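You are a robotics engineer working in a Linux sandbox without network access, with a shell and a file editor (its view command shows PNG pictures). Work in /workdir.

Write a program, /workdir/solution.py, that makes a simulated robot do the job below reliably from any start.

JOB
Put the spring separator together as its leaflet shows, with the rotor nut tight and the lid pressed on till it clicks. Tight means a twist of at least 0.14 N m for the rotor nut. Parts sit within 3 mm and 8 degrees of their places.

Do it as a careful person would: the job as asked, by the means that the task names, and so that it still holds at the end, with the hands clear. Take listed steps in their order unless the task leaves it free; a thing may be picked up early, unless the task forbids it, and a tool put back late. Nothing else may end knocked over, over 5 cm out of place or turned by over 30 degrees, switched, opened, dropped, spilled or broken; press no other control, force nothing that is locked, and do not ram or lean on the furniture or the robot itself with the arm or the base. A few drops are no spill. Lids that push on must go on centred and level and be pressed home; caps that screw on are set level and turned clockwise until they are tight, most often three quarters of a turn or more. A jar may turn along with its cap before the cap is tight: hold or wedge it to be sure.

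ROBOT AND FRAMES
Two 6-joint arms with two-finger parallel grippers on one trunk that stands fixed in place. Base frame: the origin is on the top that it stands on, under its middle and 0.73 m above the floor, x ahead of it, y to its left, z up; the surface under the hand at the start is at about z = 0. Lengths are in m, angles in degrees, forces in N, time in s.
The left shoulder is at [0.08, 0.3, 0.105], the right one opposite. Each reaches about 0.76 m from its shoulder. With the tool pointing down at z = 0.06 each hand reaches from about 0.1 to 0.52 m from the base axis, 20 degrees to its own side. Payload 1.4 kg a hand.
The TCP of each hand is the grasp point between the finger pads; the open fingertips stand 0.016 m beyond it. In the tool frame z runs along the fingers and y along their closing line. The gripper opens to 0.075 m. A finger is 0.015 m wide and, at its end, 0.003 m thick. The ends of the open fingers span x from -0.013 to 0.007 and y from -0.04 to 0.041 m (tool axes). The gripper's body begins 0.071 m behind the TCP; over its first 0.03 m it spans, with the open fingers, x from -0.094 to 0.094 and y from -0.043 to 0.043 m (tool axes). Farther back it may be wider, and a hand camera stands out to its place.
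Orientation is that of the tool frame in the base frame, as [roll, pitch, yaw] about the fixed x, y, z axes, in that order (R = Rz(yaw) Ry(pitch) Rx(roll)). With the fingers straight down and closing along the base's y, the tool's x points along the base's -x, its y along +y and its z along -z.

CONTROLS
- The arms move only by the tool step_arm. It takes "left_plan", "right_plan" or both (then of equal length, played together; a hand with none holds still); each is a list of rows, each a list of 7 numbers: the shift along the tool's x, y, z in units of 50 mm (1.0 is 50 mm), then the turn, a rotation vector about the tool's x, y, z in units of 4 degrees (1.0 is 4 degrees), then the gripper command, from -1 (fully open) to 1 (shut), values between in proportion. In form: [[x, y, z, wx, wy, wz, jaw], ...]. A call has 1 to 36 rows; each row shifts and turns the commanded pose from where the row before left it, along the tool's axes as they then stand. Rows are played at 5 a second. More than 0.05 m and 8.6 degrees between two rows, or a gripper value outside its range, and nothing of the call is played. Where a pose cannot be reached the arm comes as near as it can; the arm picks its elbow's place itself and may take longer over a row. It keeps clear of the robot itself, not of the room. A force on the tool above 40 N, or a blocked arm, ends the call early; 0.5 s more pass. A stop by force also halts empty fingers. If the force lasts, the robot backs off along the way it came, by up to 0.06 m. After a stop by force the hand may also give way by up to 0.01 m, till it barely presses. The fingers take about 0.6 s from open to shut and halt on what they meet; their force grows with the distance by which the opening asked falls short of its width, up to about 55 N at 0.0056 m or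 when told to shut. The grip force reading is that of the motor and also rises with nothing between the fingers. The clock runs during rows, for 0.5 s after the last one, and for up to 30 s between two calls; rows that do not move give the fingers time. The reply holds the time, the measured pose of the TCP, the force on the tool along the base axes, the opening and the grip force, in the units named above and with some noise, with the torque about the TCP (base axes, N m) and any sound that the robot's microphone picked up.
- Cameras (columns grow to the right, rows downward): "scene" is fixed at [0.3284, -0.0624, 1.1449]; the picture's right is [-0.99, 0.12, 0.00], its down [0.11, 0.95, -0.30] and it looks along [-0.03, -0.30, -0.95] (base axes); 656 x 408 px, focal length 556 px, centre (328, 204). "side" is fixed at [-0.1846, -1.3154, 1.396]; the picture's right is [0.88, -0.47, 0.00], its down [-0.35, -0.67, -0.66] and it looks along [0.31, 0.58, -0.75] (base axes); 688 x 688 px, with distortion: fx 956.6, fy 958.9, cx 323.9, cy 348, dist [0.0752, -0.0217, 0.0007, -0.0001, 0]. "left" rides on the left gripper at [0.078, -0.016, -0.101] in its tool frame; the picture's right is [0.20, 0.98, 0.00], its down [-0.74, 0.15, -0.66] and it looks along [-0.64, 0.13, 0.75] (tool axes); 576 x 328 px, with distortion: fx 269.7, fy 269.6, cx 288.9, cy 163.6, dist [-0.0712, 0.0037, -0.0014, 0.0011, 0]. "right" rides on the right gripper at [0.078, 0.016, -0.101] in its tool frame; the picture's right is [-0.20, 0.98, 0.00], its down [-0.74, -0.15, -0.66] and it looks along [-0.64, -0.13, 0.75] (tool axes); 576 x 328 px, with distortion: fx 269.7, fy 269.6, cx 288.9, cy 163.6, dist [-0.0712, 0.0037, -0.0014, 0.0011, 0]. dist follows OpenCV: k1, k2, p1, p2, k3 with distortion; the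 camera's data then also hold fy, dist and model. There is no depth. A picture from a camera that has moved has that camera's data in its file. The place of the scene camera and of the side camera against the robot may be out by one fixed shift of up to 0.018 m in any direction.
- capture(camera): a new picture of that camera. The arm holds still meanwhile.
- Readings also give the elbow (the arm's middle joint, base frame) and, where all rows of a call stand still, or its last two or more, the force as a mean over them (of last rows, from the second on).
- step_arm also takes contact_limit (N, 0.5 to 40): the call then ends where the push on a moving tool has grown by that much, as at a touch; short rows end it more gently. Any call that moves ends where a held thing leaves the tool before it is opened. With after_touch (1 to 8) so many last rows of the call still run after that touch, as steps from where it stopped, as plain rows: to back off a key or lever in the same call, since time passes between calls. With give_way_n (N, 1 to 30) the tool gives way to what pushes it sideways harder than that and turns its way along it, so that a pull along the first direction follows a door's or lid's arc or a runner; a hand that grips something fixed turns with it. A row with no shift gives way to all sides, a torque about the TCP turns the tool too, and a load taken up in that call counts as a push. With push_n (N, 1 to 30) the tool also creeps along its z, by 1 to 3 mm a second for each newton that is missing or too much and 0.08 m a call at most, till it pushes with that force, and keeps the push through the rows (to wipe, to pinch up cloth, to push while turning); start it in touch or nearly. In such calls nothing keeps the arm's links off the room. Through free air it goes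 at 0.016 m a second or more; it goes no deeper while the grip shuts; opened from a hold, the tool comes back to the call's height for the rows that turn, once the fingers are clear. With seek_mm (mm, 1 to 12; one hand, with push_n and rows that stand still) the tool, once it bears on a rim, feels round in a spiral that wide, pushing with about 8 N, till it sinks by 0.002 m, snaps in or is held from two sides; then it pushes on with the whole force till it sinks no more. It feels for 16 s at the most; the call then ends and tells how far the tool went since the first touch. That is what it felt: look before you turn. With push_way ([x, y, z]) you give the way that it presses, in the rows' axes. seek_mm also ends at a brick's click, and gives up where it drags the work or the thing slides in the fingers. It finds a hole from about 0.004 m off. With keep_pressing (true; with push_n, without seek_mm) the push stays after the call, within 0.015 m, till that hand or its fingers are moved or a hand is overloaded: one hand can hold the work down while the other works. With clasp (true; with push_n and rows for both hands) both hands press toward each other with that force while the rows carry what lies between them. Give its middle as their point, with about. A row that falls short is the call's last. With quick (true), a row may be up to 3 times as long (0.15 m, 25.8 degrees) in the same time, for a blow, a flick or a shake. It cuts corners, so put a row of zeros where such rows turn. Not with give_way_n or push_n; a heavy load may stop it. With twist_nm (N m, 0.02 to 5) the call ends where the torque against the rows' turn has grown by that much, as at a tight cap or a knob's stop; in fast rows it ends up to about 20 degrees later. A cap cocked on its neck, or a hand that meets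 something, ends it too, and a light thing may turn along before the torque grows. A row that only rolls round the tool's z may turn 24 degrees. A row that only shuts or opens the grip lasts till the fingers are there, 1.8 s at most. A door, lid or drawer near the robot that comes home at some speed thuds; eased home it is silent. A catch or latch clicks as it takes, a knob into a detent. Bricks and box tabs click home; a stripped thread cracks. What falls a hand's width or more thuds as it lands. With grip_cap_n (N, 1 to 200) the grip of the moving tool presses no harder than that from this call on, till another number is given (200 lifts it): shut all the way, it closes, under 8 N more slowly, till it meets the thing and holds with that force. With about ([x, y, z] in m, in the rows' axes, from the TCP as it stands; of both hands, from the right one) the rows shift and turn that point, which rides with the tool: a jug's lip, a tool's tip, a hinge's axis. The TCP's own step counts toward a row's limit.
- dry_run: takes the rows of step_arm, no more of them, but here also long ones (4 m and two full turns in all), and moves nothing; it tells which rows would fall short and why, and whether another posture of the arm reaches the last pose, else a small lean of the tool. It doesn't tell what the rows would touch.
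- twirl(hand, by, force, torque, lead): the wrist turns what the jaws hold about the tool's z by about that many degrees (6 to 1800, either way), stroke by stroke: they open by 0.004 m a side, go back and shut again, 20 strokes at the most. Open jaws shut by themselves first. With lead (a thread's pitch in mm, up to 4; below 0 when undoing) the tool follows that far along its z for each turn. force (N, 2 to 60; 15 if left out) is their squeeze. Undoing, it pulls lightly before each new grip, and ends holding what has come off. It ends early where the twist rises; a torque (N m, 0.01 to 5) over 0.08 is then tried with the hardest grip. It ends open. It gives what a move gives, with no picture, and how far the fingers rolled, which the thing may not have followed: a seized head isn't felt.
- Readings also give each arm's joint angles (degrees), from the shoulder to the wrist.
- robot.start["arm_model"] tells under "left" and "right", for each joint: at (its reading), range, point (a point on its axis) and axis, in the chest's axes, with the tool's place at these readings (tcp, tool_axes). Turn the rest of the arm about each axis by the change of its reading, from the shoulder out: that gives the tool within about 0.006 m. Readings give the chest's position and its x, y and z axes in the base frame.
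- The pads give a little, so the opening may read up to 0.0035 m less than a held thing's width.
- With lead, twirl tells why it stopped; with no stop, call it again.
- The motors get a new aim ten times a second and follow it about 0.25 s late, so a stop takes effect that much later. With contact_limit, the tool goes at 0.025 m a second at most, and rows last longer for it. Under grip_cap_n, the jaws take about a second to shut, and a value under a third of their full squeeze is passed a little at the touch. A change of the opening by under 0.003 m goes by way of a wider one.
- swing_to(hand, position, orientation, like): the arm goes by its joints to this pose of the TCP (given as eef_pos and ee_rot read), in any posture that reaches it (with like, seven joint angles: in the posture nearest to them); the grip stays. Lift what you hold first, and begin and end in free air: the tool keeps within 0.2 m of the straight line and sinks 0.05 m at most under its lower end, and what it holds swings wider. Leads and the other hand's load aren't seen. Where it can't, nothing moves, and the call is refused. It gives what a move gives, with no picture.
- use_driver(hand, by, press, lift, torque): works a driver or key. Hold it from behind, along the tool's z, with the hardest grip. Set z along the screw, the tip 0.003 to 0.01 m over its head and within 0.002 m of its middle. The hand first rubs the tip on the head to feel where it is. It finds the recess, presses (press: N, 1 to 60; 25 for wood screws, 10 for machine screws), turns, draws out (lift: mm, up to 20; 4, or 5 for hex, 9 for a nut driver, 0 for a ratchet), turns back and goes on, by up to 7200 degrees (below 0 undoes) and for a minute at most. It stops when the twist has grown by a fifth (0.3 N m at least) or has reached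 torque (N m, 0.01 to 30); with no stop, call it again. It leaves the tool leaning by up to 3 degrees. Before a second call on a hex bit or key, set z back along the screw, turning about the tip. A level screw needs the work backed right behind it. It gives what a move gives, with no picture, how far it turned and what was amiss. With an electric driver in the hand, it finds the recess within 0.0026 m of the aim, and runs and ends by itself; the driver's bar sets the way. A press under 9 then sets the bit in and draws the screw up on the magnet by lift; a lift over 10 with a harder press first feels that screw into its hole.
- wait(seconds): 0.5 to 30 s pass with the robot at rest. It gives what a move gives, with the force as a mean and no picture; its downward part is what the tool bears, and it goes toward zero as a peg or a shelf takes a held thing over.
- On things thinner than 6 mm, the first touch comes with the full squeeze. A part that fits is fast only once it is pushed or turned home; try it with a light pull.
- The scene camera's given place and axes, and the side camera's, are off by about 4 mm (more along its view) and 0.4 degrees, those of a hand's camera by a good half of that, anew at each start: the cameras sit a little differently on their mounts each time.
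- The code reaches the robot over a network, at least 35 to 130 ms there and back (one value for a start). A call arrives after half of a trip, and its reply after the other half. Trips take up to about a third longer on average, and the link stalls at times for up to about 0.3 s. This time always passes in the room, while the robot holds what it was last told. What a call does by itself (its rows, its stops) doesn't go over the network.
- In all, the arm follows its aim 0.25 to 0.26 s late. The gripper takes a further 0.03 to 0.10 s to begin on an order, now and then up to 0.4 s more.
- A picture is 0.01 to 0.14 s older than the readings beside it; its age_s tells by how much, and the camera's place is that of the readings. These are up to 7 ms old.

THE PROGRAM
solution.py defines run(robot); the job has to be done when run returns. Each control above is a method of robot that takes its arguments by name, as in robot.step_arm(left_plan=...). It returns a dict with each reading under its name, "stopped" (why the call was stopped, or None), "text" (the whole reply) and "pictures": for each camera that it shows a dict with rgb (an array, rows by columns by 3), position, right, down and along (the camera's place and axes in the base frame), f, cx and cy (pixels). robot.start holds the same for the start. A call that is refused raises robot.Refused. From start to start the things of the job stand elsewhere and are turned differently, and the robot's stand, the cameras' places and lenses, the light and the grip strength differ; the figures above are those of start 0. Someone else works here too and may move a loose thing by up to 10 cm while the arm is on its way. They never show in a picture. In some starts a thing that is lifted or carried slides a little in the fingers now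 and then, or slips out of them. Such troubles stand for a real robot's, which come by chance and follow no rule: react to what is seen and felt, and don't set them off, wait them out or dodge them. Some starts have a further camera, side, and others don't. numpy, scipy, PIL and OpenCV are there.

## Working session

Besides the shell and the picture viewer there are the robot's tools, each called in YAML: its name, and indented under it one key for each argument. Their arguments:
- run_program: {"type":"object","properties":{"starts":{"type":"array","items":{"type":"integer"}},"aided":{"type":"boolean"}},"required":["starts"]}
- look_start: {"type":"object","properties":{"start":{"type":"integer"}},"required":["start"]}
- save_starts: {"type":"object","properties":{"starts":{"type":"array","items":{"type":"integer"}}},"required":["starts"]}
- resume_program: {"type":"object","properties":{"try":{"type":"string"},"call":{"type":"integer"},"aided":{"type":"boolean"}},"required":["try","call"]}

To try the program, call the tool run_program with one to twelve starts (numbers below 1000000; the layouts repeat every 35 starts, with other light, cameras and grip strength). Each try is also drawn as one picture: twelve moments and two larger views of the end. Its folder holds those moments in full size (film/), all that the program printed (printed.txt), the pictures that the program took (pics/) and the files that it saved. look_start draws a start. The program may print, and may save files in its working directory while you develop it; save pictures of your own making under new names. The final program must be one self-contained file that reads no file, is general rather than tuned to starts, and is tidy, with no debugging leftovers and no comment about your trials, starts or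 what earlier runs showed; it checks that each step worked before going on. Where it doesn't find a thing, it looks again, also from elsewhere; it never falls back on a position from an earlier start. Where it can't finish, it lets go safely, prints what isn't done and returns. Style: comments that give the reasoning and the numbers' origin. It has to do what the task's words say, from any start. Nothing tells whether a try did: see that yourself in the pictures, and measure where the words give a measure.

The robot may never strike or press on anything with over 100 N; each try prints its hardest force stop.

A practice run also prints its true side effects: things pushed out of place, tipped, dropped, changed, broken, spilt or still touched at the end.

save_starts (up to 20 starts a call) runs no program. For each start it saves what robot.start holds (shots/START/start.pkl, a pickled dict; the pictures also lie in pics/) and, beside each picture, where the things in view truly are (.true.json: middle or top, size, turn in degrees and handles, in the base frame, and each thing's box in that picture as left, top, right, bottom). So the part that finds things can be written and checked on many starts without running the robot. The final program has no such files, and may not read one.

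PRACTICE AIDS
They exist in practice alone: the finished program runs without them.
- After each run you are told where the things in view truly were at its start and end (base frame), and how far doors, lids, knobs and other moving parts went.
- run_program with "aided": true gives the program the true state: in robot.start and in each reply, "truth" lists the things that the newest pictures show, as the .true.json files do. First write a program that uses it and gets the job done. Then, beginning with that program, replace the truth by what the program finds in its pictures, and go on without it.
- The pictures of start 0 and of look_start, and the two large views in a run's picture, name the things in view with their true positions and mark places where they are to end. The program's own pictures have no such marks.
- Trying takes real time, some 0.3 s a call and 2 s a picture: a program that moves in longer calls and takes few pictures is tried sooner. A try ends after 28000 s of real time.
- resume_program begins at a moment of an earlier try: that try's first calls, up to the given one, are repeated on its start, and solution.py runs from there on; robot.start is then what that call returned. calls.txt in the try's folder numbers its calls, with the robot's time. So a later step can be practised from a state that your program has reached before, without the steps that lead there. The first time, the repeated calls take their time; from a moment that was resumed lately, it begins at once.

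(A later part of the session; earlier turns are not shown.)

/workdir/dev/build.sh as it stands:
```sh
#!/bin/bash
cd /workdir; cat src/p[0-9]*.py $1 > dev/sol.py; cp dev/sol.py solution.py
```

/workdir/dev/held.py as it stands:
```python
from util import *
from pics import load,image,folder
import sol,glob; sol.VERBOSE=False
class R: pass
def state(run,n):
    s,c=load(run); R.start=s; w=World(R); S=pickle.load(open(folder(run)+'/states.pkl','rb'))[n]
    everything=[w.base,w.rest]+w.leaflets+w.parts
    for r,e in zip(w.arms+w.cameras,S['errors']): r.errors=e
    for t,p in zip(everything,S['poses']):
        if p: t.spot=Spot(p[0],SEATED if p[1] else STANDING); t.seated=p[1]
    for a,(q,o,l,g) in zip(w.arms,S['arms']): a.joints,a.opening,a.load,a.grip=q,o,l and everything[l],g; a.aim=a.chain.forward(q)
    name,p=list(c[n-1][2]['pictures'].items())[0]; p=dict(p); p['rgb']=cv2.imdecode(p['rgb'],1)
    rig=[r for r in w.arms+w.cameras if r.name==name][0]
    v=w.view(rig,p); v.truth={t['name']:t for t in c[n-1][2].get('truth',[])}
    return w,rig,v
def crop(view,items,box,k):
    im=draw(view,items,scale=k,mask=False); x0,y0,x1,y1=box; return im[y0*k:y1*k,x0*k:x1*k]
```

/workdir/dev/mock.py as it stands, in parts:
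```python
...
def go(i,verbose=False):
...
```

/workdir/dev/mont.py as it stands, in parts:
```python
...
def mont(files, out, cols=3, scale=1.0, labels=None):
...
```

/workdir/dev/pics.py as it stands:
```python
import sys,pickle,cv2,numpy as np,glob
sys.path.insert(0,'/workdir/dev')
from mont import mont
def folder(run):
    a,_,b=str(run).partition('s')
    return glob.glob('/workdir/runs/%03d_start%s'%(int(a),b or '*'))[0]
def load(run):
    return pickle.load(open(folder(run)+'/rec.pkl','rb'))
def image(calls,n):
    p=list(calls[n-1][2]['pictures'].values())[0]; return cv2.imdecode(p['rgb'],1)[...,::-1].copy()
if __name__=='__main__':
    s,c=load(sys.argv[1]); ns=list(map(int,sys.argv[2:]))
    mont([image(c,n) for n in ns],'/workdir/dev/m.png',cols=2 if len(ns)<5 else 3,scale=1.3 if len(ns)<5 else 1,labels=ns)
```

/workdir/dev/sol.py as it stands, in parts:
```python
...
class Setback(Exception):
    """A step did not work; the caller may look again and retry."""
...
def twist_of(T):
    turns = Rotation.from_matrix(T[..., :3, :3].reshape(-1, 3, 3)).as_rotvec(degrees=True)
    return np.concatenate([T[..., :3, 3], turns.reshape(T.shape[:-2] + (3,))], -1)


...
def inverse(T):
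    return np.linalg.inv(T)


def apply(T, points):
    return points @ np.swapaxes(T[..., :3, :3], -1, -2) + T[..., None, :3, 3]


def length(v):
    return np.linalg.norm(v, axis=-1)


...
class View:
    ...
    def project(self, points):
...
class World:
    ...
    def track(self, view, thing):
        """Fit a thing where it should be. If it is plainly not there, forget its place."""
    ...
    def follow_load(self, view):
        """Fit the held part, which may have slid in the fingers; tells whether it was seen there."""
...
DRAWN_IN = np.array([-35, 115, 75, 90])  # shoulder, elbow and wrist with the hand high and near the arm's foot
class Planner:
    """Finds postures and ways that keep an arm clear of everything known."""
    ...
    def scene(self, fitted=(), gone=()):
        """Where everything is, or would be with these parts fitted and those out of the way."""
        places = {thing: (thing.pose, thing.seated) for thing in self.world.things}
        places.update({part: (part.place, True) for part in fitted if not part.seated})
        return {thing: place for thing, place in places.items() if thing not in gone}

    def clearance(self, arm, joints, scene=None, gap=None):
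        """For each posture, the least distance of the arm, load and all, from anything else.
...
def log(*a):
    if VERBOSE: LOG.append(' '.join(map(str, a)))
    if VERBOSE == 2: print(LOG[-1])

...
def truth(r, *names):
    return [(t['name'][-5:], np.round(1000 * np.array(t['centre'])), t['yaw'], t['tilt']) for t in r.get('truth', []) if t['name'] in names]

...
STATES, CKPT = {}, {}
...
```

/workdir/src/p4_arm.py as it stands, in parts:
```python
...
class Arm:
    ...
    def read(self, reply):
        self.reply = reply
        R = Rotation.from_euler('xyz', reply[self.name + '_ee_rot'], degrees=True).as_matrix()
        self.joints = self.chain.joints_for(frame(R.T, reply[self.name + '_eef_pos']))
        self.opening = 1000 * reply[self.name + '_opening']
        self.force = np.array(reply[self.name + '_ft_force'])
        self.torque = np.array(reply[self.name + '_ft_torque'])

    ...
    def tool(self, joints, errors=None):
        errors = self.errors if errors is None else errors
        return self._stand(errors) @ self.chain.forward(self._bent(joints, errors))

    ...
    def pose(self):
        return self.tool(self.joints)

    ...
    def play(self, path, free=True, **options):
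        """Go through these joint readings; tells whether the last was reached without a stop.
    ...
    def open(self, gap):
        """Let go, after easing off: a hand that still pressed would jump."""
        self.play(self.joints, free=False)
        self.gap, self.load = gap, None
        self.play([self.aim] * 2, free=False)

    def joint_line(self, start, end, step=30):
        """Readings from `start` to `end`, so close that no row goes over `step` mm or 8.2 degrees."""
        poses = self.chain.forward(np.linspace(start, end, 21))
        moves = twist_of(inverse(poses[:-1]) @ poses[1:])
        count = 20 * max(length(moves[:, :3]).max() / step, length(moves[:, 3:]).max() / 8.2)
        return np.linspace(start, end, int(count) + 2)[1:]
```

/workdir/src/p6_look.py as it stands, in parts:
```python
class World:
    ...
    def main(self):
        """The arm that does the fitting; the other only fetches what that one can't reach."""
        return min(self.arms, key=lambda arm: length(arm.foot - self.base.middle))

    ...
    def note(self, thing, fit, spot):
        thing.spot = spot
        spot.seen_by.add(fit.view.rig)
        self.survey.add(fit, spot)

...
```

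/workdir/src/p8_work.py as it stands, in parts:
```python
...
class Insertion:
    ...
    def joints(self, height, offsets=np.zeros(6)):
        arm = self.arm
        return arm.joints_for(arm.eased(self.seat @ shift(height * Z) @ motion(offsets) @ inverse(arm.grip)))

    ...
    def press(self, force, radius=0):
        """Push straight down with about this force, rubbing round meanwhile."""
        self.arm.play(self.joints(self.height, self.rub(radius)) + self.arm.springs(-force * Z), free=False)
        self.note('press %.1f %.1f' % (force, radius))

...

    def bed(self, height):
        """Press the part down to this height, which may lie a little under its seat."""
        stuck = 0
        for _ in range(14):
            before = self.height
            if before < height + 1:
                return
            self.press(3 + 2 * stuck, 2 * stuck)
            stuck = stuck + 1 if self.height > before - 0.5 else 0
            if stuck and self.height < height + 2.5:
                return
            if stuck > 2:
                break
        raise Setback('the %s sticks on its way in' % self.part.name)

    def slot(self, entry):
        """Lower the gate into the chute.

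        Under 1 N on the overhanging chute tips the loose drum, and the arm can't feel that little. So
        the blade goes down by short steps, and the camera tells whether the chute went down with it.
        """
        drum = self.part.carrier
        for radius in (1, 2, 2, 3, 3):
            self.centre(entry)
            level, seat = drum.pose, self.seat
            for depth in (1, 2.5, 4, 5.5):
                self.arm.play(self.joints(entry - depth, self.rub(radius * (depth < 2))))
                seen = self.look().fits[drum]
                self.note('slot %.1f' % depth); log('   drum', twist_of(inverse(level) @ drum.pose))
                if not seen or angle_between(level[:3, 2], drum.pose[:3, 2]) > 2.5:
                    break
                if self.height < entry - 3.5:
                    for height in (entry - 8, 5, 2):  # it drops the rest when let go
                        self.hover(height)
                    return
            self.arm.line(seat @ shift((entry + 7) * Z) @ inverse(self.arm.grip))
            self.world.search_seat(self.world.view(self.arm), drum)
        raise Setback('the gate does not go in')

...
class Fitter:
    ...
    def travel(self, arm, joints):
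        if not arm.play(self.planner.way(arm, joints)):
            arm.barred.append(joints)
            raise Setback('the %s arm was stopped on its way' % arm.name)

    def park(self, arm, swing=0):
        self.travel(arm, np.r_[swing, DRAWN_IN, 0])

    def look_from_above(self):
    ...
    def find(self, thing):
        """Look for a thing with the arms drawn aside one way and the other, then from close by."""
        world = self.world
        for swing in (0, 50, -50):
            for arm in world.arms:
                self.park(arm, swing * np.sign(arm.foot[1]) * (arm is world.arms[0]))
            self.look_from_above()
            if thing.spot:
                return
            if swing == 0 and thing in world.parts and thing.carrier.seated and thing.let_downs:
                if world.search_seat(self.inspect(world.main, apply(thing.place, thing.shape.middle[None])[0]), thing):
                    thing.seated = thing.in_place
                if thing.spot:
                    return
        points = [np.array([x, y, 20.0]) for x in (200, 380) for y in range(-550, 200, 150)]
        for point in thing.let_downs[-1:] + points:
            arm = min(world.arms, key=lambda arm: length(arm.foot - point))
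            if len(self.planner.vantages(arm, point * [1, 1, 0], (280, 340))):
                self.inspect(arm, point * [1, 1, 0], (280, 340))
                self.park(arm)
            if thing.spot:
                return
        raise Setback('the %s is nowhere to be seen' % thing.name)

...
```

```bash
cd /workdir/dev; export OMP_NUM_THREADS=1 OPENBLAS_NUM_THREADS=1; cat > t14.py <<'E'
from mock import *
way=Planner.way
def spy(s,arm,goal):
    try: return way(s,arm,goal)
    except Setback:
        print('start',arm.aim,'goal',goal,'gap',arm.gap, 'load',arm.load and arm.load.name)
        print('ends',s.clearance(arm,np.array([arm.aim,goal])), arm.tool(np.array([arm.aim,goal]))[:,:3,3])
        path=arm.joint_line(arm.aim-[0,8,0,0,0,0],goal,30)
        for t,pl in s.scene().items(): print(t.name,s.clearance(arm,path,{t:pl}).round())
        raise SystemExit
Planner.way=spy
go(int(sys.argv[1]))
E
timeout 300 python3 t14.py 16
```

```text
start [ 40.99  23.42  69.63  86.    96.59 115.18] goal [  75.87   59.05   43.06   65.86  125.79 -110.03] gap 40 load None
ends [22.69 10.23] [[344.92 -25.1  150.8 ]
 [321.41 203.25  70.62]]
base [40. 40. 40. 40. 40. 40. 40. 40. 38. 36. 33. 32. 32. 34. 39. 39. 39. 40. 40. 40. 35. 26. 19. 14. 10.  6.  6.  4.  6.  7. 11. 17.]
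gate rest [40. 40. 40. 40. 40. 40. 40. 40. 40. 40. 40. 40. 40. 40. 40. 40. 40. 40. 40. 40. 35. 26. 19. 14. 10.  6.  6.  4.  6.  7. 11. 17.]
leaflet [40. 40. 40. 40. 40. 40. 40. 40. 40. 40. 40. 40. 40. 40. 40. 40. 40. 40. 40. 40. 35. 26. 19. 14. 10.  6.  6.  4.  6.  7. 11. 17.]
leaflet [40. 40. 40. 40. 40. 40. 40. 40. 40. 40. 40. 40. 40. 40. 40. 40. 40. 40. 40. 40. 35. 26. 19. 14. 10.  6.  6.  4.  6.  7. 11. 17.]
catch cup [40. 40. 40. 40. 40. 40. 40. 40. 40. 40. 40. 40. 40. 40. 40. 40. 40. 40. 40. 40. 35. 26. 19. 14. 10.  6.  6.  4.  6.  7. 11. 17.]
rotor [40. 40. 40. 40. 40. 40. 40. 40. 40. 40. 37. 35. 34. 34. 36. 37. 40. 40. 40. 40. 35. 26. 19. 14. 10.  6.  6.  4.  6.  7. 11. 17.]
rotor nut [40. 40. 40. 40. 40. 40. 39. 35. 31. 28. 25. 23. 22. 25. 29. 36. 40. 40. 40. 40. 35. 26. 19. 14. 10.  6.  6.  4.  6.  7. 11. 17.]
drum [40. 40. 40. 40. 40. 40. 40. 40. 40. 40. 40. 40. 40. 40. 40. 40. 40. 40. 40. 40. 35. 26. 19. 14. 10.  6.  6.  4.  6.  7. 11. 10.]
chute gate [40. 40. 40. 40. 40. 40. 40. 40. 40. 40. 40. 40. 40. 40. 40. 40. 40. 40. 40. 40. 35. 26. 19. 14. 10.  6.  6.  4.  6.  7. 11. 17.]
lid [40. 40. 40. 40. 40. 40. 40. 40. 40. 40. 40. 40. 40. 40. 40. 40. 40. 40. 40. 40. 35. 26. 19. 14. 10.  6.  6.  4.  6.  7. 11. 17.]
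hopper [40. 40. 40. 40. 40. 40. 40. 40. 40. 40. 40. 40. 40. 40. 40. 40. 40. 40. 40. 40. 35. 26. 19. 14. 10.  6.  6.  4.  6.  7. 11. 17.]
```

```bash
cd /workdir; cat > dev/sub.py <<'E'
def sub(path, a, b):
    path='/workdir/src/'+path
    s=open(path).read(); assert s.count(a)==1, (path,s.count(a),a); open(path,'w').write(s.replace(a,b))
def cut(path, a, z, b):
    path='/workdir/src/'+path
    s=open(path).read(); assert s.count(a)==1,(path,s.count(a),a); i=s.index(a); j=s.index(z,i) if z else len(s); open(path,'w').write(s[:i]+b+s[j:])
E
cd dev; python3 - <<'E'
from sub import *
sub('p6_look.py',"""        return min(self.arms, key=lambda arm: length(arm.foot - self.base.middle))""","""        return min(self.arms, key=lambda arm: length(arm.foot - self.base.middle) if self.base.spot else 0)""")
sub('p8_work.py',"""        self.travel(arm, np.r_[swing, DRAWN_IN, 0])
""","""        \"\"\"Draw the arm in; the idle one also swings outward, clear of the other's reach.\"\"\"
        self.travel(arm, np.r_[swing if arm is self.world.main else 70 * np.sign(arm.foot[1]), DRAWN_IN, 0])
""")
sub('p8_work.py',"""            for arm in world.arms:
                self.park(arm, swing * np.sign(arm.foot[1]) * (arm is world.arms[0]))
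""","""            for arm in world.arms:
                self.park(arm, swing)
""")
cut('p8_work.py',"    def bed(self","    def slot(",'''    def bed(self, height):
        """Take the part down to about this height, and rub it harder where it sticks."""
        self.arm.play(self.arm.joint_line(self.arm.aim, self.joints(height - 1.5), 3), free=False)
        self.note('bed')
        for force, radius in ((2.5, 0), (4, 2), (7, 4)):
            self.press(force, radius)
            if self.height < height + 2:
                return
        raise Setback('the %s sticks on its way in' % self.part.name)

''')
E
./build.sh; export OMP_NUM_THREADS=1 OPENBLAS_NUM_THREADS=1; (timeout 3000 python3 mock.py $(seq 0 34) > /tmp/mock.txt 2>&1 &) ; sleep 1
```

```text
(no output)
```

run_program:
  starts: [5,4,12,2]
  aided: true

```text
start 5: the program ran to its end; ended at 689 s after 257 calls; force stops 0; side effects: none; picture: runs/017_start5/film.png
truly, at the start (base frame, m): catch cup middle [0.404, -0.128, 0.028], turned -89.0 degrees; orange rotor middle [0.26, 0.055, 0.013], turned 174.0 degrees; separator drum middle [0.412, 0.142, 0.031], turned -96.0 degrees; chute gate middle [0.439, -0.057, 0.006], turned -18.0 degrees; feed hopper middle [0.43, -0.276, 0.023], turned 162.0 degrees; rotor nut middle [0.375, 0.006, 0.007], turned -46.0 degrees; drum lid middle [0.312, -0.275, 0.014], turned 17.0 degrees; thumb nut middle [0.333, 0.333, 0.007], turned 90.0 degrees; press bridge middle [0.413, 0.368, 0.006], turned -86.0 degrees; thumb nut middle [0.323, 0.403, 0.007], turned 90.0 degrees; spring separator leaflet middle [0.581, -0.078, 0.133], turned -91.0 degrees; hand press leaflet middle [0.582, 0.538, 0.133], turned -90.0 degrees; gate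 rest middle [0.188, -0.102, 0.007], turned 0.0 degrees
truly, at the end (base frame, m): catch cup middle [0.298, -0.13, 0.034], turned -75.0 degrees; orange rotor middle [0.298, -0.032, 0.086], turned -180.0 degrees; separator drum middle [0.412, 0.142, 0.031], turned -96.0 degrees; chute gate middle [0.439, -0.057, 0.006], turned -18.0 degrees; feed hopper middle [0.43, -0.276, 0.023], turned 162.0 degrees; rotor nut middle [0.363, -0.087, 0.007], turned -51.0 degrees; drum lid middle [0.312, -0.275, 0.014], turned 17.0 degrees; gate rest middle [0.188, -0.102, 0.007], turned 0.0 degrees; thumb nut middle [0.333, 0.333, 0.007], turned 90.0 degrees; thumb nut middle [0.323, 0.403, 0.007], turned 90.0 degrees; press bridge middle [0.413, 0.368, 0.006], turned -86.0 degrees; spring separator leaflet middle [0.581, -0.078, 0.133], turned -91.0 degrees
the catch cup is not where it was
the rotor nut does not go in
the rotor nut slipped out
not done: ['rotor nut', 'drum', 'chute gate', 'lid', 'hopper']
calls 257 real 1128 cpu 387

start 4: the program ran to its end; ended at 376 s after 226 calls; force stops 3, the hardest at 48 N; side effects: ss nut is still touched; picture: runs/017_start4/film.png
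truly, at the start (base frame, m): catch cup middle [0.48, -0.317, 0.028], turned -151.0 degrees; orange rotor middle [0.174, -0.018, 0.013], turned 113.0 degrees; separator drum middle [0.344, 0.093, 0.031], turned 57.0 degrees; chute gate middle [0.151, -0.218, 0.006], turned -51.0 degrees; feed hopper middle [0.365, -0.32, 0.023], turned -103.0 degrees; rotor nut middle [0.18, -0.111, 0.007], turned -153.0 degrees; drum lid middle [0.251, -0.357, 0.014], turned -93.0 degrees; thumb nut middle [0.383, 0.283, 0.007], turned 90.0 degrees; thumb nut middle [0.373, 0.353, 0.007], turned 90.0 degrees; press bridge middle [0.463, 0.318, 0.006], turned -86.0 degrees; palm knob middle [0.283, 0.328, 0.015], turned 90.0 degrees; gate rest middle [0.238, -0.152, 0.007], turned 0.0 degrees; brass die middle [0.243, 0.473, 0.008], turned -84.0 degrees; spring separator leaflet middle [0.632, -0.122, 0.133], turned -90.0 degrees; hand press leaflet middle [0.632, 0.488, 0.133], turned -90.0 degrees; press ram middle [0.448, 0.673, 0.045], turned -95.0 degrees
truly, at the end (base frame, m): catch cup middle [0.349, -0.18, 0.034], turned 29.0 degrees; orange rotor middle [0.348, -0.082, 0.086], turned 0.0 degrees; separator drum middle [0.344, 0.093, 0.031], turned 57.0 degrees; chute gate middle [0.151, -0.218, 0.006], turned -51.0 degrees; feed hopper middle [0.365, -0.32, 0.023], turned -103.0 degrees; rotor nut middle [0.227, -0.298, 0.178], turned -119.0 degrees; drum lid middle [0.251, -0.357, 0.014], turned -93.0 degrees; gate rest middle [0.238, -0.152, 0.007], turned 0.0 degrees; palm knob middle [0.283, 0.328, 0.015], turned 90.0 degrees; thumb nut middle [0.383, 0.283, 0.007], turned 90.0 degrees; thumb nut middle [0.373, 0.353, 0.007], turned 90.0 degrees; brass die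 middle [0.243, 0.473, 0.008], turned -84.0 degrees; press bridge middle [0.463, 0.318, 0.006], turned -86.0 degrees
the rotor nut is not in its seat
the rotor nut sticks on its way in
the right arm was stopped on its way
the rotor nut slipped out
the rotor nut sticks on its way in
the rotor nut slipped out
the rotor nut sticks on its way in
not done: ['rotor nut', 'drum', 'chute gate', 'lid', 'hopper']
calls 226 real 597 cpu 37

start 12: the program ran to its end; ended at 371 s after 221 calls; force stops 4, the hardest at 40 N; side effects: none; picture: runs/017_start12/film.png
truly, at the start (base frame, m): catch cup middle [0.382, -0.061, 0.028], turned -72.0 degrees; orange rotor middle [0.261, 0.117, 0.013], turned -173.0 degrees; separator drum middle [0.409, 0.072, 0.031], turned -93.0 degrees; chute gate middle [0.12, -0.099, 0.006], turned -176.0 degrees; feed hopper middle [0.043, -0.139, 0.023], turned -88.0 degrees; rotor nut middle [0.261, 0.035, 0.007], turned 46.0 degrees; drum lid middle [0.148, 0.006, 0.014], turned -120.0 degrees; thumb nut middle [0.333, 0.333, 0.007], turned 90.0 degrees; press bridge middle [0.413, 0.368, 0.006], turned -86.0 degrees; thumb nut middle [0.323, 0.403, 0.007], turned 90.0 degrees; palm knob middle [0.233, 0.378, 0.015], turned 90.0 degrees; spring separator leaflet middle [0.579, -0.069, 0.133], turned -91.0 degrees; hand press leaflet middle [0.582, 0.538, 0.133], turned -90.0 degrees; gate rest middle [0.188, -0.102, 0.007], turned 0.0 degrees; brass die middle [0.193, 0.523, 0.008], turned -84.0 degrees; return spring middle [0.308, 0.688, 0.025], turned 90.0 degrees
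truly, at the end (base frame, m): catch cup middle [0.297, -0.13, 0.034], turned -72.0 degrees; orange rotor middle [0.298, -0.032, 0.086], turned -180.0 degrees; separator drum middle [0.409, 0.072, 0.031], turned -93.0 degrees; chute gate middle [0.12, -0.099, 0.006], turned -176.0 degrees; feed hopper middle [0.043, -0.139, 0.023], turned -88.0 degrees; rotor nut middle [0.298, -0.032, 0.111], turned -84.0 degrees; drum lid middle [0.148, 0.006, 0.014], turned -120.0 degrees; gate rest middle [0.188, -0.102, 0.007], turned 0.0 degrees; palm knob middle [0.233, 0.378, 0.015], turned 90.0 degrees; thumb nut middle [0.333, 0.333, 0.007], turned 90.0 degrees; thumb nut middle [0.323, 0.403, 0.007], turned 90.0 degrees; press bridge middle [0.413, 0.368, 0.006], turned -86.0 degrees; spring separator leaflet middle [0.579, -0.069, 0.133], turned -91.0 degrees; brass die middle [0.193, 0.523, 0.008], turned -84.0 degrees
the rotor nut is not in its seat
the rotor nut sticks on its way in
the right arm was stopped on its way
the rotor nut slipped out
the rotor nut sticks on its way in
the right arm was stopped on its way
the rotor nut slipped out
not done: ['rotor nut', 'drum', 'chute gate', 'lid', 'hopper']
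calls 221 real 573 cpu 35

start 2: the program ran to its end; ended at 590 s after 333 calls; force stops 2, the hardest at 40 N; side effects: none; picture: runs/017_start2/film.png
truly, at the start (base frame, m): catch cup middle [0.431, -0.157, 0.028], turned -112.0 degrees; orange rotor middle [0.221, 0.039, 0.013], turned -125.0 degrees; separator drum middle [0.355, 0.103, 0.031], turned 101.0 degrees; chute gate middle [0.437, -0.27, 0.006], turned -15.0 degrees; feed hopper middle [0.115, -0.133, 0.023], turned 135.0 degrees; rotor nut middle [0.25, -0.267, 0.007], turned 15.0 degrees; drum lid middle [0.338, -0.307, 0.014], turned -65.0 degrees; thumb nut middle [0.383, 0.283, 0.007], turned 90.0 degrees; thumb nut middle [0.373, 0.353, 0.007], turned 90.0 degrees; press bridge middle [0.463, 0.318, 0.006], turned -86.0 degrees; palm knob middle [0.283, 0.328, 0.015], turned 90.0 degrees; gate rest middle [0.238, -0.152, 0.007], turned 0.0 degrees; brass die middle [0.243, 0.473, 0.008], turned -84.0 degrees; spring separator leaflet middle [0.632, -0.122, 0.133], turned -90.0 degrees; hand press leaflet middle [0.632, 0.488, 0.133], turned -90.0 degrees; return spring middle [0.358, 0.638, 0.025], turned 90.0 degrees
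truly, at the end (base frame, m): catch cup middle [0.348, -0.18, 0.034], turned -128.0 degrees; orange rotor middle [0.348, -0.082, 0.086], turned -180.0 degrees; separator drum middle [0.355, 0.103, 0.031], turned 101.0 degrees; chute gate middle [0.437, -0.27, 0.006], turned -15.0 degrees; feed hopper middle [0.115, -0.133, 0.023], turned 135.0 degrees; rotor nut middle [0.348, -0.082, 0.111], turned 52.0 degrees; drum lid middle [0.338, -0.307, 0.014], turned -65.0 degrees; gate rest middle [0.238, -0.152, 0.007], turned 0.0 degrees; palm knob middle [0.283, 0.328, 0.015], turned 90.0 degrees; thumb nut middle [0.383, 0.283, 0.007], turned 90.0 degrees; thumb nut middle [0.373, 0.353, 0.007], turned 90.0 degrees; brass die middle [0.243, 0.473, 0.008], turned -84.0 degrees; press bridge middle [0.463, 0.318, 0.006], turned -86.0 degrees
the rotor nut does not go in
the rotor nut does not go in
the rotor nut is not in its seat
the rotor nut sticks on its way in
the rotor nut slipped out
the rotor nut sticks on its way in
the rotor nut slipped out
not done: ['rotor nut', 'drum', 'chute gate', 'lid', 'hopper']
calls 333 real 930 cpu 41
```

```bash
cd /workdir; cat > dev/lg.sh <<'E'
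#!/bin/bash
# lg.sh RUN START from-pattern lines
grep -v "^way\|^CKPT" /workdir/runs/$(printf %03d $1)_start$2/log.txt | sed -n "/$3/,\$p" | head -${4:-40} | sed 's/  */ /g; s/np.float64//g; s/array//g' | cut -c1-${5:-170}
E
chmod +x dev/lg.sh; dev/lg.sh 17 12 "ERRAND right rotor nut" 52; cat /tmp/mock.txt | cut -c1-200
```

```text
ERRAND right rotor nut seat w 24.2 gap 40.2 down 1.00 t 103.6
[72]
look right base 0.42 rotor 0.67 r nut 0.68 drum 0.62 lid 0.58
shut [-0.2 -0.26 -0.74 -0.05 -0.01 0.02] 23.8 [-1.25 -5.46 -0.9 1.24 -0.1 -0.17]
[80]
 track base share 0.25 merit 0.35 chi 185.1
look right rotor 0.70 drum 0.58 lid 0.60
 load rotor nut merit 0.63 share 0.27 moved [-1.38 0.72 0.37 0.95 0.66 -0.29] open 23.8
[82]
look right base 0.55 rest 0.46 h cup 0.47 rotor 0.61 drum 0.65 gate 0.55 opper 0.58
 load rotor nut merit 0.61 share 0.47 moved [-0.7 -0.17 1.07 -0.57 -0.13 0.11] open 23.8
 hover 28.0 [-1. -1.99 25.76 0.06 0.05 -0.18] F [1.5 2.9 1.2] M [-0.02 0.01 -0.03] lag [-0.11 -0.04 0.21 -0.15 -0.02 -0.06] open 23.8
 hover 17.0 [-0.05 -0.9 16.02 0.06 0.05 -0.08] F [1.9 2.2 1. ] M [-0.03 -0.06 0. ] lag [-0.05 0.02 0.04 -0.04 -0.02 -0.03] open 23.8
[85]
look right base 0.47 rest 0.41 h cup 0.72 rotor 0.59 drum 0.69 gate 0.61 lid 0.41 opper 0.60
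 load rotor nut merit 0.65 share 0.47 moved [ 0.27 0.16 -0.47 -0.1 -0.62 -0.12] open 23.8
 hover 13.5 [ 0.61 0.9 12.74 0.35 0.25 0.15] F [5.1 5. 1.9] M [0.01 0.07 0.06] lag [-0. 0.12 -0.11 0.09 -0.09 -0.05] open 23.8
 hover 12.0 [ 0.45 0.6 11.86 -0.06 -0.16 0.26] F [2.2 2.5 0.9] M [-0.02 0.05 0.01] lag [ 0.04 -0.04 0.06 -0.08 0.01 -0.04] open 23.8
 hover 11.5 [-1.28 0.57 11.31 -0.13 0.02 -0.24] F [-3. -5.6 -3.7] M [0.1 0. 0.06] lag [ 0.04 -0.08 0.12 -0.04 0.04 0.12] open 23.8
 hover 11.5 [-0.89 0.22 12.53 0.06 0.18 0.26] F [-1.7 -3.3 -2.5] M [ 0.06 -0.04 -0.02] lag [-0. -0.01 -0.06 0.13 -0.01 -0.08] open 23.8
 hover 11.5 [-0.25 -0.74 11.6 0.03 -0.15 -0.24] F [-4.7 -5.4 -3.8] M [ 0.01 -0.07 -0.08] lag [-0.04 -0.04 0.05 -0.05 -0.01 0.03] open 23.8
 hover 11.5 [ 0.07 0.72 11.87 -0.07 -0.17 -0.14] F [-0.9 -2.2 -1.4] M [0.04 0. 0.01] lag [ 0.05 -0.05 0.04 -0.05 0.01 0.09] open 23.8
 down [ 0.22 0.4 9.33 -0.11 -0.39 0.06] F [3.9 2.3 3.3] M [0.07 0.05 0.02] lag [ 0.09 -0.36 -0.28 0.23 0.06 0.04] open 23.8
 press 2.5 0.0 [0.18 0.41 8.72 0.05 0.17 0.06] F [-1.3 -1. 0.5] M [0.04 0.01 0.05] lag [ 0.05 -0.39 -0.59 0.08 0.51 -0.02] open 23.8
 press 2.5 3.0 [ 0.95 1.23 8.99 -0.04 0.15 0.36] F [ 0.1 -0.5 1.6] M [-0.02 0.05 -0.02] lag [ 0.24 -0.31 -0.88 0.26 0.59 -0.13] open 23.8
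 press 2.5 5.0 [ 1.7 0.49 9.05 -0.3 -0.02 0.37] F [ 0.9 -0.4 3. ] M [-0.03 0.05 -0.02] lag [ 0.27 -0.33 -0.76 -0.04 0.84 -0.11] open 23.8
 hover 17.0 [ 0.48 0.19 16.42 -0.28 0.3 0.37] F [-1.7 -2.3 -1.9] M [ 0. -0.03 -0.02] lag [ 0.06 0.09 -0.07 0.05 0.09 -0.05] open 23.8
[98]
look right base 0.44 rest 0.39 h cup 0.70 rotor 0.60 drum 0.63 gate 0.62 lid 0.40 opper 0.58
 load rotor nut merit 0.64 share 0.46 moved [-0.22 -0.09 0.38 -0.17 -0.24 0.07] open 23.8
 hover 13.5 [ 0.06 -0.13 14.06 -0.07 0.42 0.01] F [2.4 4.8 2.7] M [-0.05 -0.01 -0.05] lag [ 0.01 0.13 -0.21 0.2 0.04 0.01] open 23.8
 hover 12.0 [ 0.59 0.32 12.45 -0.23 -0.14 0.12] F [ 1. 0.6 -0.1] M [-0.02 -0.04 -0.03] lag [ 0.05 -0.02 0. -0.03 0.06 0.02] open 23.8
 hover 11.5 [-0.05 0.16 9.88 -0.04 -0.08 0.11] F [-5.8 -4.2 -3.6] M [ 0.04 -0.09 -0.05] lag [ 0.01 -0.04 0.17 -0.15 0.01 -0.02] open 23.8
 down [ 0.18 -0.19 8.87 -0.02 -0.19 -0.19] F [0.6 2.1 0.9] M [-0.06 0.01 -0.03] lag [-0.03 -0.1 -0.51 0.43 -0. 0.16] open 23.8
 press 2.5 0.0 [-0.54 0.68 8.71 0.25 -0.01 -0.1 ] F [-1.9 -1.3 0.2] M [ 0. -0.1 -0.01] lag [-0.03 -0.69 -0.33 -0.04 0.29 0.05] open 23.8
 press 2.5 3.0 [-2.1 2.06 4.11 0.61 0.6 -0.02] F [-3.6 -5.7 -4.3] M [ 0.16 -0.08 0.04] lag [ 0.03 -0.45 0.3 -0.26 -0. 0.01] open 23.8
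 bed [-1.72 1.72 4.37 0.45 0.35 -0.31] F [1.6 2. 1.8] M [0.01 0.17 0.01] lag [ 0.04 0.02 -0.31 0.69 -0.41 0.34] open 23.8
 press 2.5 0.0 [-1.92 0.6 4.25 0.54 0.06 -0.31] F [2.8 5.2 3.8] M [-0.16 0.07 -0.05] lag [-0.22 -0.85 -0.17 0.09 -0. 0.08] open 23.8
 twist -80 [ 0.21 0.92 3.68 0.12 -0.1 0.29] F [2.8 1.5 2. ] M [ 0.05 -0.31 0.06] lag [-0.1 -0.54 -0.4 0.02 0.56 -0.41] open 23.8
seated rotor nut [ 0.21 0.92 3.68 0.12 -0.1 0.29]
[111]
look right base 0.61 rest 0.50 h cup 0.76 rotor 0.60 r nut 0.50 drum 0.62 gate 0.56 lid 0.67 opper 0.61
released rotor nut [-0.65 0.84 4.3 0.33 0.2 -0.01]
tighten 256 24 -1.0
REPLY stopped in row 30 (right hand): the torque grew by the amount asked; the commanded pose is now the measured one {'stopped in row 30 (right hand)': 'the torque grew 
 twist 24 [-0.49 -1.23 0.02 -0.5 0.31 15.98] F [-2. -2.1 0.8] M [ 0.18 -0.06 -0.08] lag [0. 0. 0. 0. 0. 0.] open 23.5
 twist 39 [-0.39 -0.79 -0.21 -0.23 0.15 0.1 ] F [1.3 1.4 4.1] M [-0.07 0.14 0.03] lag [-0.02 -0.51 -0.45 0.19 -0.76 -0.11] open 23.5
 twist 38 [-0.08 -0.58 -0.13 -0.2 0.23 0.4 ] F [1.6 1.5 3.2] M [ 0.02 -0.05 0.06] lag [-0.11 -0.46 -0.58 0.22 -0.82 -0.5 ] open 23.5
 twist 36 [ 0.28 -0.49 -0.16 -0.06 0.19 0.4 ] F [1.5 1.5 3.2] M [-0.17 0.11 0.07] lag [-0.14 -0.59 -0.39 0.02 -0.78 -0.53] open 23.5
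 twist 34 [-0.05 -0.6 -0.18 -0.21 0.15 0.3 ] F [1. 1.9 2.3] M [-0.05 0. 0.05] lag [-0.08 -0.47 -0.56 0.21 -0.75 -0.36] open 23.5
 twist 32 [-0.53 -0.69 -0.16 -0.05 0.19 0.2 ] F [0.2 1.1 2.5] M [0.01 0.08 0.05] lag [-0. -0.67 -0.31 -0.03 -0.78 -0.19] open 23.5
 twist 30 [-0.58 -1.1 -0.17 -0.18 0.04 0.4 ] F [1.5 0.2 3.1] M [ 0.17 -0.06 0. ] lag [ 0.08 -0.56 -0.47 0.17 -0.66 -0.31] open 23.5
not done: []
0 calls 208 t 418.0 cpu 47 | catcup rotsea rotnut chugat> drusea chugat lidsea hopsea | ['tighten 200 -48 -0.9914448613738104']
not done: []
1 calls 208 t 406.0 cpu 28 | catcup rotsea rotnut drusea chugat> chugat lidsea hopsea | ['tighten 248 8 -1.0']
not done: []
2 calls 218 t 424.0 cpu 31 | catcup rotsea rotnut dru[> drusea chugat> chugat lidsea hopsea | ['tighten 248 8 -1.0']
not done: []
3 calls 207 t 402.0 cpu 46 | catcup rotsea rotnut drusea chugat> chugat lidsea hopsea | ['tighten 256 16 -1.0']
not done: []
4 calls 207 t 406.0 cpu 18 | catcup rotsea rotnut dru[11> drusea chugat lidsea hopsea | ['tighten 248 8 -1.0']
not done: []
5 calls 207 t 393.0 cpu 44 | catcup rotsea rotnut drusea chugat> chugat lidsea hopsea | ['tighten 256 16 -1.0']
not done: []
6 calls 219 t 420.0 cpu 47 | catcup rotsea rotnut dru[11> drusea chugat> chugat lidsea hopsea | ['tighten 248 8 -1.0']
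not done: []
7 calls 197 t 394.0 cpu 10 | catcup rotsea rotnut drusea chugat lidsea hopsea | ['tighten 200 -48 -0.9914448613738104']
not done: []
8 calls 196 t 370.0 cpu 10 | catcup rotsea rotnut drusea chugat lidsea hopsea | ['tighten 256 16 -1.0']
not done: []
9 calls 218 t 415.0 cpu 45 | catcup rotsea rotnut dru[> drusea chugat> chugat lidsea hopsea | ['tighten 256 16 -1.0']
there is no clear way for the right arm
there is no clear way for the right arm
not done: []
10 calls 231 t 444.0 cpu 52 | catcup catcup rotsea rotnut dru[11> drusea chugat> chugat lidsea hopsea | ['tighten 256 16 -1.0']
there is no clear way for the left arm
there is no clear way for the left arm
there is no clear way for the left arm
there is no clear way for the left arm
there is no clear way for the left arm
there is no clear way for the left arm
there is no clear way for the left arm
not done: ['chute gate', 'lid', 'hopper']
11 calls 155 t 340.0 cpu 293 | hop[14> catcup rotsea rotnut drusea chugatL> chugatL> chugatL> chugatL> chugatL> chugatL> chugatL> chugatL> | ['tighten 248 16 -1.0']
not done: []
12 calls 196 t 376.0 cpu 11 | catcup rotsea rotnut drusea chugat lidsea hopsea | ['tighten 256 16 -1.0']
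not done: []
13 calls 208 t 405.0 cpu 32 | catcup rotsea rotnut drusea chugat> chugat lidsea hopsea | ['tighten 248 8 -1.0']
there is no clear way for the right arm
there is no clear way for the right arm
there is no clear way for the right arm
there is no clear way for the right arm
there is no clear way for the right arm
there is no clear way for the right arm
there is no clear way for the right arm
not done: ['chute gate', 'lid', 'hopper']
14 calls 137 t 293.0 cpu 25 | catcup rotsea rotnut drusea chugat chugat chugat chugat chugat chugat chugat | ['tighten 256 16 -1.0']
not done: []
15 calls 238 t 468.0 cpu 47 | catcup rotsea rotnutL> rotnutL> rotnut rotnut dru[> drusea chugat> chugat lidsea hopsea | ['tighten 248 8 -1.0']
there is no clear way for the right arm
there is no clear way for the left arm
there is no clear way for the left arm
there is no clear way for the left arm
there is no clear way for the left arm
there is no clear way for the left arm
there is no clear way for the left arm
not done: ['drum', 'chute gate', 'lid', 'hopper']
16 calls 138 t 301.0 cpu 43 | catcup rotsea rotsea rotnut dru[40L> dru[25L> dru[25L> dru[25L> dru[25L> dru[25L> | ['tighten 248 16 -0.9914448613738104']
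not done: []
17 calls 196 t 375.0 cpu 12 | catcup rotsea rotnut drusea chugat lidsea hopsea | ['tighten 256 16 -1.0']
there is no way to grasp the chute gate
there is no way to grasp the chute gate
there is no way to grasp the chute gate
there is no way to grasp the chute gate
there is no way to grasp the chute gate
there is no way to grasp the chute gate
there is no way to grasp the chute gate
not done: ['chute gate', 'lid', 'hopper']
18 calls 138 t 297.0 cpu 217 | catcup rotsea rotnut drusea | ['tighten 216 -32 -0.9914448613738104']
not done: []
19 calls 208 t 406.0 cpu 63 | catcup rotsea rotnut drusea chugat> chugat lidsea hopsea | ['tighten 240 0 -1.0']
not done: []
20 calls 219 t 421.0 cpu 32 | hop[> catcup rotsea rotnut drusea chugat> chugat lidsea hopsea | ['tighten 232 -8 -1.0']
not done: []
21 calls 204 t 395.0 cpu 21 | catcup rotsea rotnut drusea chugat lidsea hopsea | ['tighten 248 16 -0.9914448613738104']
```

```bash
cd /workdir; for s in 5 2 4; do echo == $s; grep -A75 "ERRAND right rotor nut" runs/017_start$s/log.txt | grep "hover 11.5\|hover 12\|down \|press\|bed\|load\|SETB\|twist -\|^\[" | head -34 | sed 's/  */ /g; s/ F \[.*//; s/hover/h/; s/press 2.5/p/; s/load rotor nut//; s/ open.*//' | awk '{printf "%s%s", $0, (NR%2?"  |  ":"\n")}'; done
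```

```text
== 5
ERRAND right rotor nut seat w 24.2 gap 40.2 down 0.99 t 120.2  |  [80]
[90]  |    merit 0.59 share 0.22 moved [ 0.1 -0.23 -0.55 0.6 0.98 -0.01]
[92]  |    merit 0.66 share 0.46 moved [-0.9 -0.16 0.99 -0.54 -1.3 0.14]
[95]  |    merit 0.67 share 0.45 moved [-0.61 -0.31 1.13 -0.27 0.53 0.18]
 h 12.0 [ 0.57 -0.63 11.85 -0.18 -0.01 -0. ]  |   h 11.5 [ 0.47 -0.53 11.84 -0.12 0.12 0.01]
 h 11.5 [ 0.37 0.44 11.13 0. 0.05 -0.07]  |   h 11.5 [ 0.36 0.47 11.11 0.1 0.09 -0.06]
 h 11.5 [-0.59 0.33 11.94 0.01 0.06 -0.07]  |   down [-0.08 -0.9 9.69 -0.4 0.03 -0.03]
 p 0.0 [ 0.2 -0.69 9.69 -0.33 -0.15 0.07]  |   p 3.0 [ 0.36 -0.69 9.65 -0.13 -0.07 0.6 ]
 p 5.0 [-0.73 1.37 9.83 0.17 -0.07 0.45]  |  [108]
  merit 0.64 share 0.47 moved [-0.26 -0.14 0.36 -0.09 -0.38 0.08]  |   h 12.0 [ 0.54 0.09 13.5 -0.36 0.13 -0.2 ]
 h 11.5 [-0.18 -0.26 11.46 -0.15 0.1 -0.27]  |   down [ 0.25 -0.82 9.27 -0.23 0.07 -0.08]
 p 0.0 [-0.68 -0.46 9.19 -0.2 -0. 0.22]  |   p 3.0 [ 0.46 -0.7 9.35 -0.1 0.03 0.33]
 p 5.0 [-0.36 -0.17 9.21 0.15 0.23 0.47]  |  [118]
  merit 0.69 share 0.46 moved [ 0.48 0.11 -0.72 0.34 0.17 -0.12]  |   h 12.0 [ 0.75 -0.76 15.39 -0.61 -0.19 -0.11]
 h 11.5 [-0.08 0.1 11.28 -0.49 -0.25 -0.09]  |   down [ 0.41 0.34 9.65 -0.29 -0.17 0.24]
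 p 0.0 [ 0.63 0.59 9.61 -0.11 -0.11 0.26]  |   p 3.0 [ 0.55 0.07 9.59 -0.01 -0.07 0.48]
 p 5.0 [0.1 0.25 9.68 0.01 0.14 0.28]  |  SETBACK the rotor nut does not go in
== 2
ERRAND right rotor nut seat w 24.2 gap 40.2 down 0.97 t 113.2  |  [79]
[85]  |    merit 0.70 share 0.44 moved [-1.6 0.47 -0.11 0.01 -0.67 -0.18]
[87]  |    merit 0.54 share 0.45 moved [-0.75 -0.19 1.1 -0.7 0.05 0.31]
[90]  |    merit 0.58 share 0.45 moved [ 0.17 0.16 -0.36 0.25 -0.15 -0.19]
 h 12.0 [ 0.32 -0.24 11.91 -1.21 -0.18 0.2 ]  |   down [ 0.32 -0.31 9.47 -0.83 -0.01 -0.32]
 p 0.0 [ 0.48 -0.2 9.34 -0.84 0.28 -0.24]  |   p 3.0 [-0.11 -0.44 9.35 -0.93 0.39 -0.08]
 p 5.0 [ 0.04 -0.16 9.63 -1.02 0.01 0.03]  |  [99]
  merit 0.60 share 0.44 moved [ 0.64 -0.05 -0.86 0.07 0.42 0.02]  |   h 12.0 [-0.12 0.53 12.63 -1.25 0.01 -0.32]
 h 11.5 [ 0.09 -0.9 12.61 -1.54 0.04 0.2 ]  |   h 11.5 [ 0.74 -0.69 12.07 -1.44 0.03 0.23]
 h 11.5 [ 1.15 0.24 11.79 -1.15 -0.16 0.22]  |   h 11.5 [ 0.22 0.03 11.44 -0.96 -0.18 -0.23]
 down [ 0.87 -0.31 10.28 -0.58 -0.06 -0.04]  |   p 0.0 [ 0.85 -0.28 10.22 -0.96 -0.07 -0.04]
 p 3.0 [ 0.17 -0.12 9.99 -1.25 0.06 0.48]  |   p 5.0 [-0.57 0.99 9.98 -0.69 0.36 0.3 ]
[112]  |    merit 0.61 share 0.45 moved [-0.39 -0.12 0.49 -0.31 -0.3 0.19]
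 h 12.0 [-0.5 0.06 12.78 -1.08 -0.09 -0.17]  |   h 11.5 [-0.71 -0.01 13.04 -0.99 -0.09 -0.14]
 h 11.5 [ 0.19 -0.94 13.03 -1.27 -0.1 -0.01]  |   h 11.5 [ 0.3 -0.3 11.29 -0.89 0.01 -0.02]
 down [ 0.63 0.42 9.98 -0.61 0.02 0.05]  |   p 0.0 [-0.09 0.62 9.8 -0.41 0.06 0.4 ]
 p 3.0 [-0.03 0.37 9.84 -0.61 0.34 0.42]  |   p 5.0 [-0.39 0.38 9.85 -0.61 0.25 0.43]
== 4
ERRAND right rotor nut seat w 24.2 gap 40.2 down 0.99 t 115.0  |  [76]
[82]  |    merit 0.67 share 0.46 moved [-2.14 -0.5 0.95 -0.49 -0.19 0.28]
[84]  |    merit 0.63 share 0.46 moved [ 0.44 0.09 -0.48 0.28 0.54 -0.11]
[87]  |    merit 0.60 share 0.46 moved [-0.39 -0.03 0.51 0. -0.5 0.01]
 h 12.0 [ 0.78 -0.46 11.94 -0.02 0.05 0.32]  |   h 11.5 [ 1.53 0.61 10.64 0.28 -0.14 0.26]
 h 11.5 [ 0.55 -0.01 11.35 0.08 -0.05 0.23]  |   h 11.5 [-0.04 0.19 11.35 0.07 -0.05 -0.17]
 down [ 0.42 -1.38 6.55 -0.22 0.04 0.09]  |   bed [-0.86 -1.21 5.26 -0.22 0.04 -0.11]
 p 0.0 [ 0.03 -0.64 4.95 -0.02 -0.05 0.02]  |  [100]
[112]  |  [114]
[118]  |  [121]
[125]  |  [127]
[129]  |  SETBACK the rotor nut is not in its seat
ERRAND right rotor nut seat w 24.2 gap 40.2 down 0.97 t 194.3  |  [131]
[137]  |    merit 0.71 share 0.45 moved [ 0.13 -0.22 -0.2 0.27 -3.05 0.01]
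[139]  |    merit 0.68 share 0.47 moved [-0.75 -0.13 1.35 -0.19 -2.64 0.08]
[142]  |    merit 0.69 share 0.44 moved [-0.32 -0.05 0.78 -0.02 0. 0.03]
 h 12.0 [-0.35 0.15 7.89 -0.11 -0.19 0.08]  |   down [-0.2 0.1 7.29 -0.11 -0.05 0.1 ]
```

```bash
cd /workdir/dev; export OMP_NUM_THREADS=1 OPENBLAS_NUM_THREADS=1; cat > t15.py <<'E'
from held import *
ims=[];lab=[]
for a in sys.argv[1:]:
    run,n=a.split(':'); n=int(n)
    w,rig,v=state(run,n)
    fits={t:w.track(v,t) for t in (w.base,w.rotor)}
    w.follow_load(v)
    items=[(t.shape,v.from_base@t.pose) for t in (w.base,w.rotor)]+[(w.nut.shape,inverse(rig.eye)@rig.grip)]
    c=v.project(items[2][1][:3,3]).astype(int)
    box=(c[0]-50,c[1]-55,c[0]+50,c[1]+35)
    ims.append(crop(v,items,box,5)); lab.append(a)
    nut=rig.pose@rig.grip
    print(a,'est nut centre',apply(nut,np.array([[0,0,7.]]))[0],'true',1000*np.array(v.truth['rotor nut']['centre']),'base',w.base.pose[:3,3],'rotor',w.rotor.pose[:3,3],'off',twist_of(inverse(w.nut.place)@nut)[:3])
    for t,f in fits.items():
        if f: print('   ',t.name,'fit-survey',twist_of(inverse(t.pose)@v.pose@f.pose))
mont(ims,'m.png',cols=3,scale=1,labels=lab)
E
python3 t15.py 17s5:95 17s5:108 17s5:118 17s2:90 17s2:99 17s12:98
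```

```text
17s5:95 est nut centre [307.15 -27.33 125.76] true [298. -34. 125.] base [306.31 -25.15   0.11] rotor [306.84 -25.12  72.95] off [ 2.15  0.5  19.65]
    base fit-survey [ 0.    0.   -0.01 -0.   -0.    0.  ]
    rotor fit-survey [-0.01 -0.    0.01  0.01  0.02  0.01]
17s5:108 est nut centre [308.16 -28.33 121.71] true [299. -35. 122.] base [306.28 -25.06   0.07] rotor [306.88 -25.09  72.93] off [ 3.09  1.3  15.65]
    base fit-survey [ 0.    0.   -0.01  0.   -0.    0.  ]
    rotor fit-survey [-0.01 -0.    0.01  0.01  0.02  0.  ]
17s5:118 est nut centre [309.26 -27.5  121.79] true [301. -34. 122.] base [306.29 -25.01   0.05] rotor [306.87 -25.09  72.98] off [ 2.36  2.49 15.76]
    base fit-survey [ 0.    0.   -0.01  0.   -0.    0.  ]
    rotor fit-survey [-0.01  0.    0.01  0.02  0.02  0.  ]
17s2:90 est nut centre [352.37 -91.14 126.36] true [350. -84. 126.] base [347.79 -91.41   0.06] rotor [349.22 -90.32  72.98] off [ 2.31  2.16 20.34]
    base fit-survey [ 0.05 -0.01  0.   -0.01 -0.03  0.02]
    rotor fit-survey [-0.01  0.01  0.02 -0.03 -0.    0.01]
17s2:99 est nut centre [353.3  -91.02 120.45] true [351. -83. 120.] base [347.78 -91.34   0.16] rotor [349.26 -90.25  73.  ] off [ 2.16  3.07 14.36]
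    base fit-survey [ 0.06 -0.02  0.01 -0.01 -0.03  0.02]
    rotor fit-survey [-0.02  0.01  0.02 -0.03 -0.    0.01]
17s12:98 est nut centre [290.95 -37.29 122.48] true [299. -30. 124.] base [291.01 -40.07  -0.01] rotor [290.97 -40.06  73.12] off [-3.01  0.17 16.48]
    base fit-survey [ 0.01  0.02 -0.02  0.01 -0.   -0.  ]
    rotor fit-survey [-0.02  0.01  0.02  0.01  0.03 -0.  ]
```

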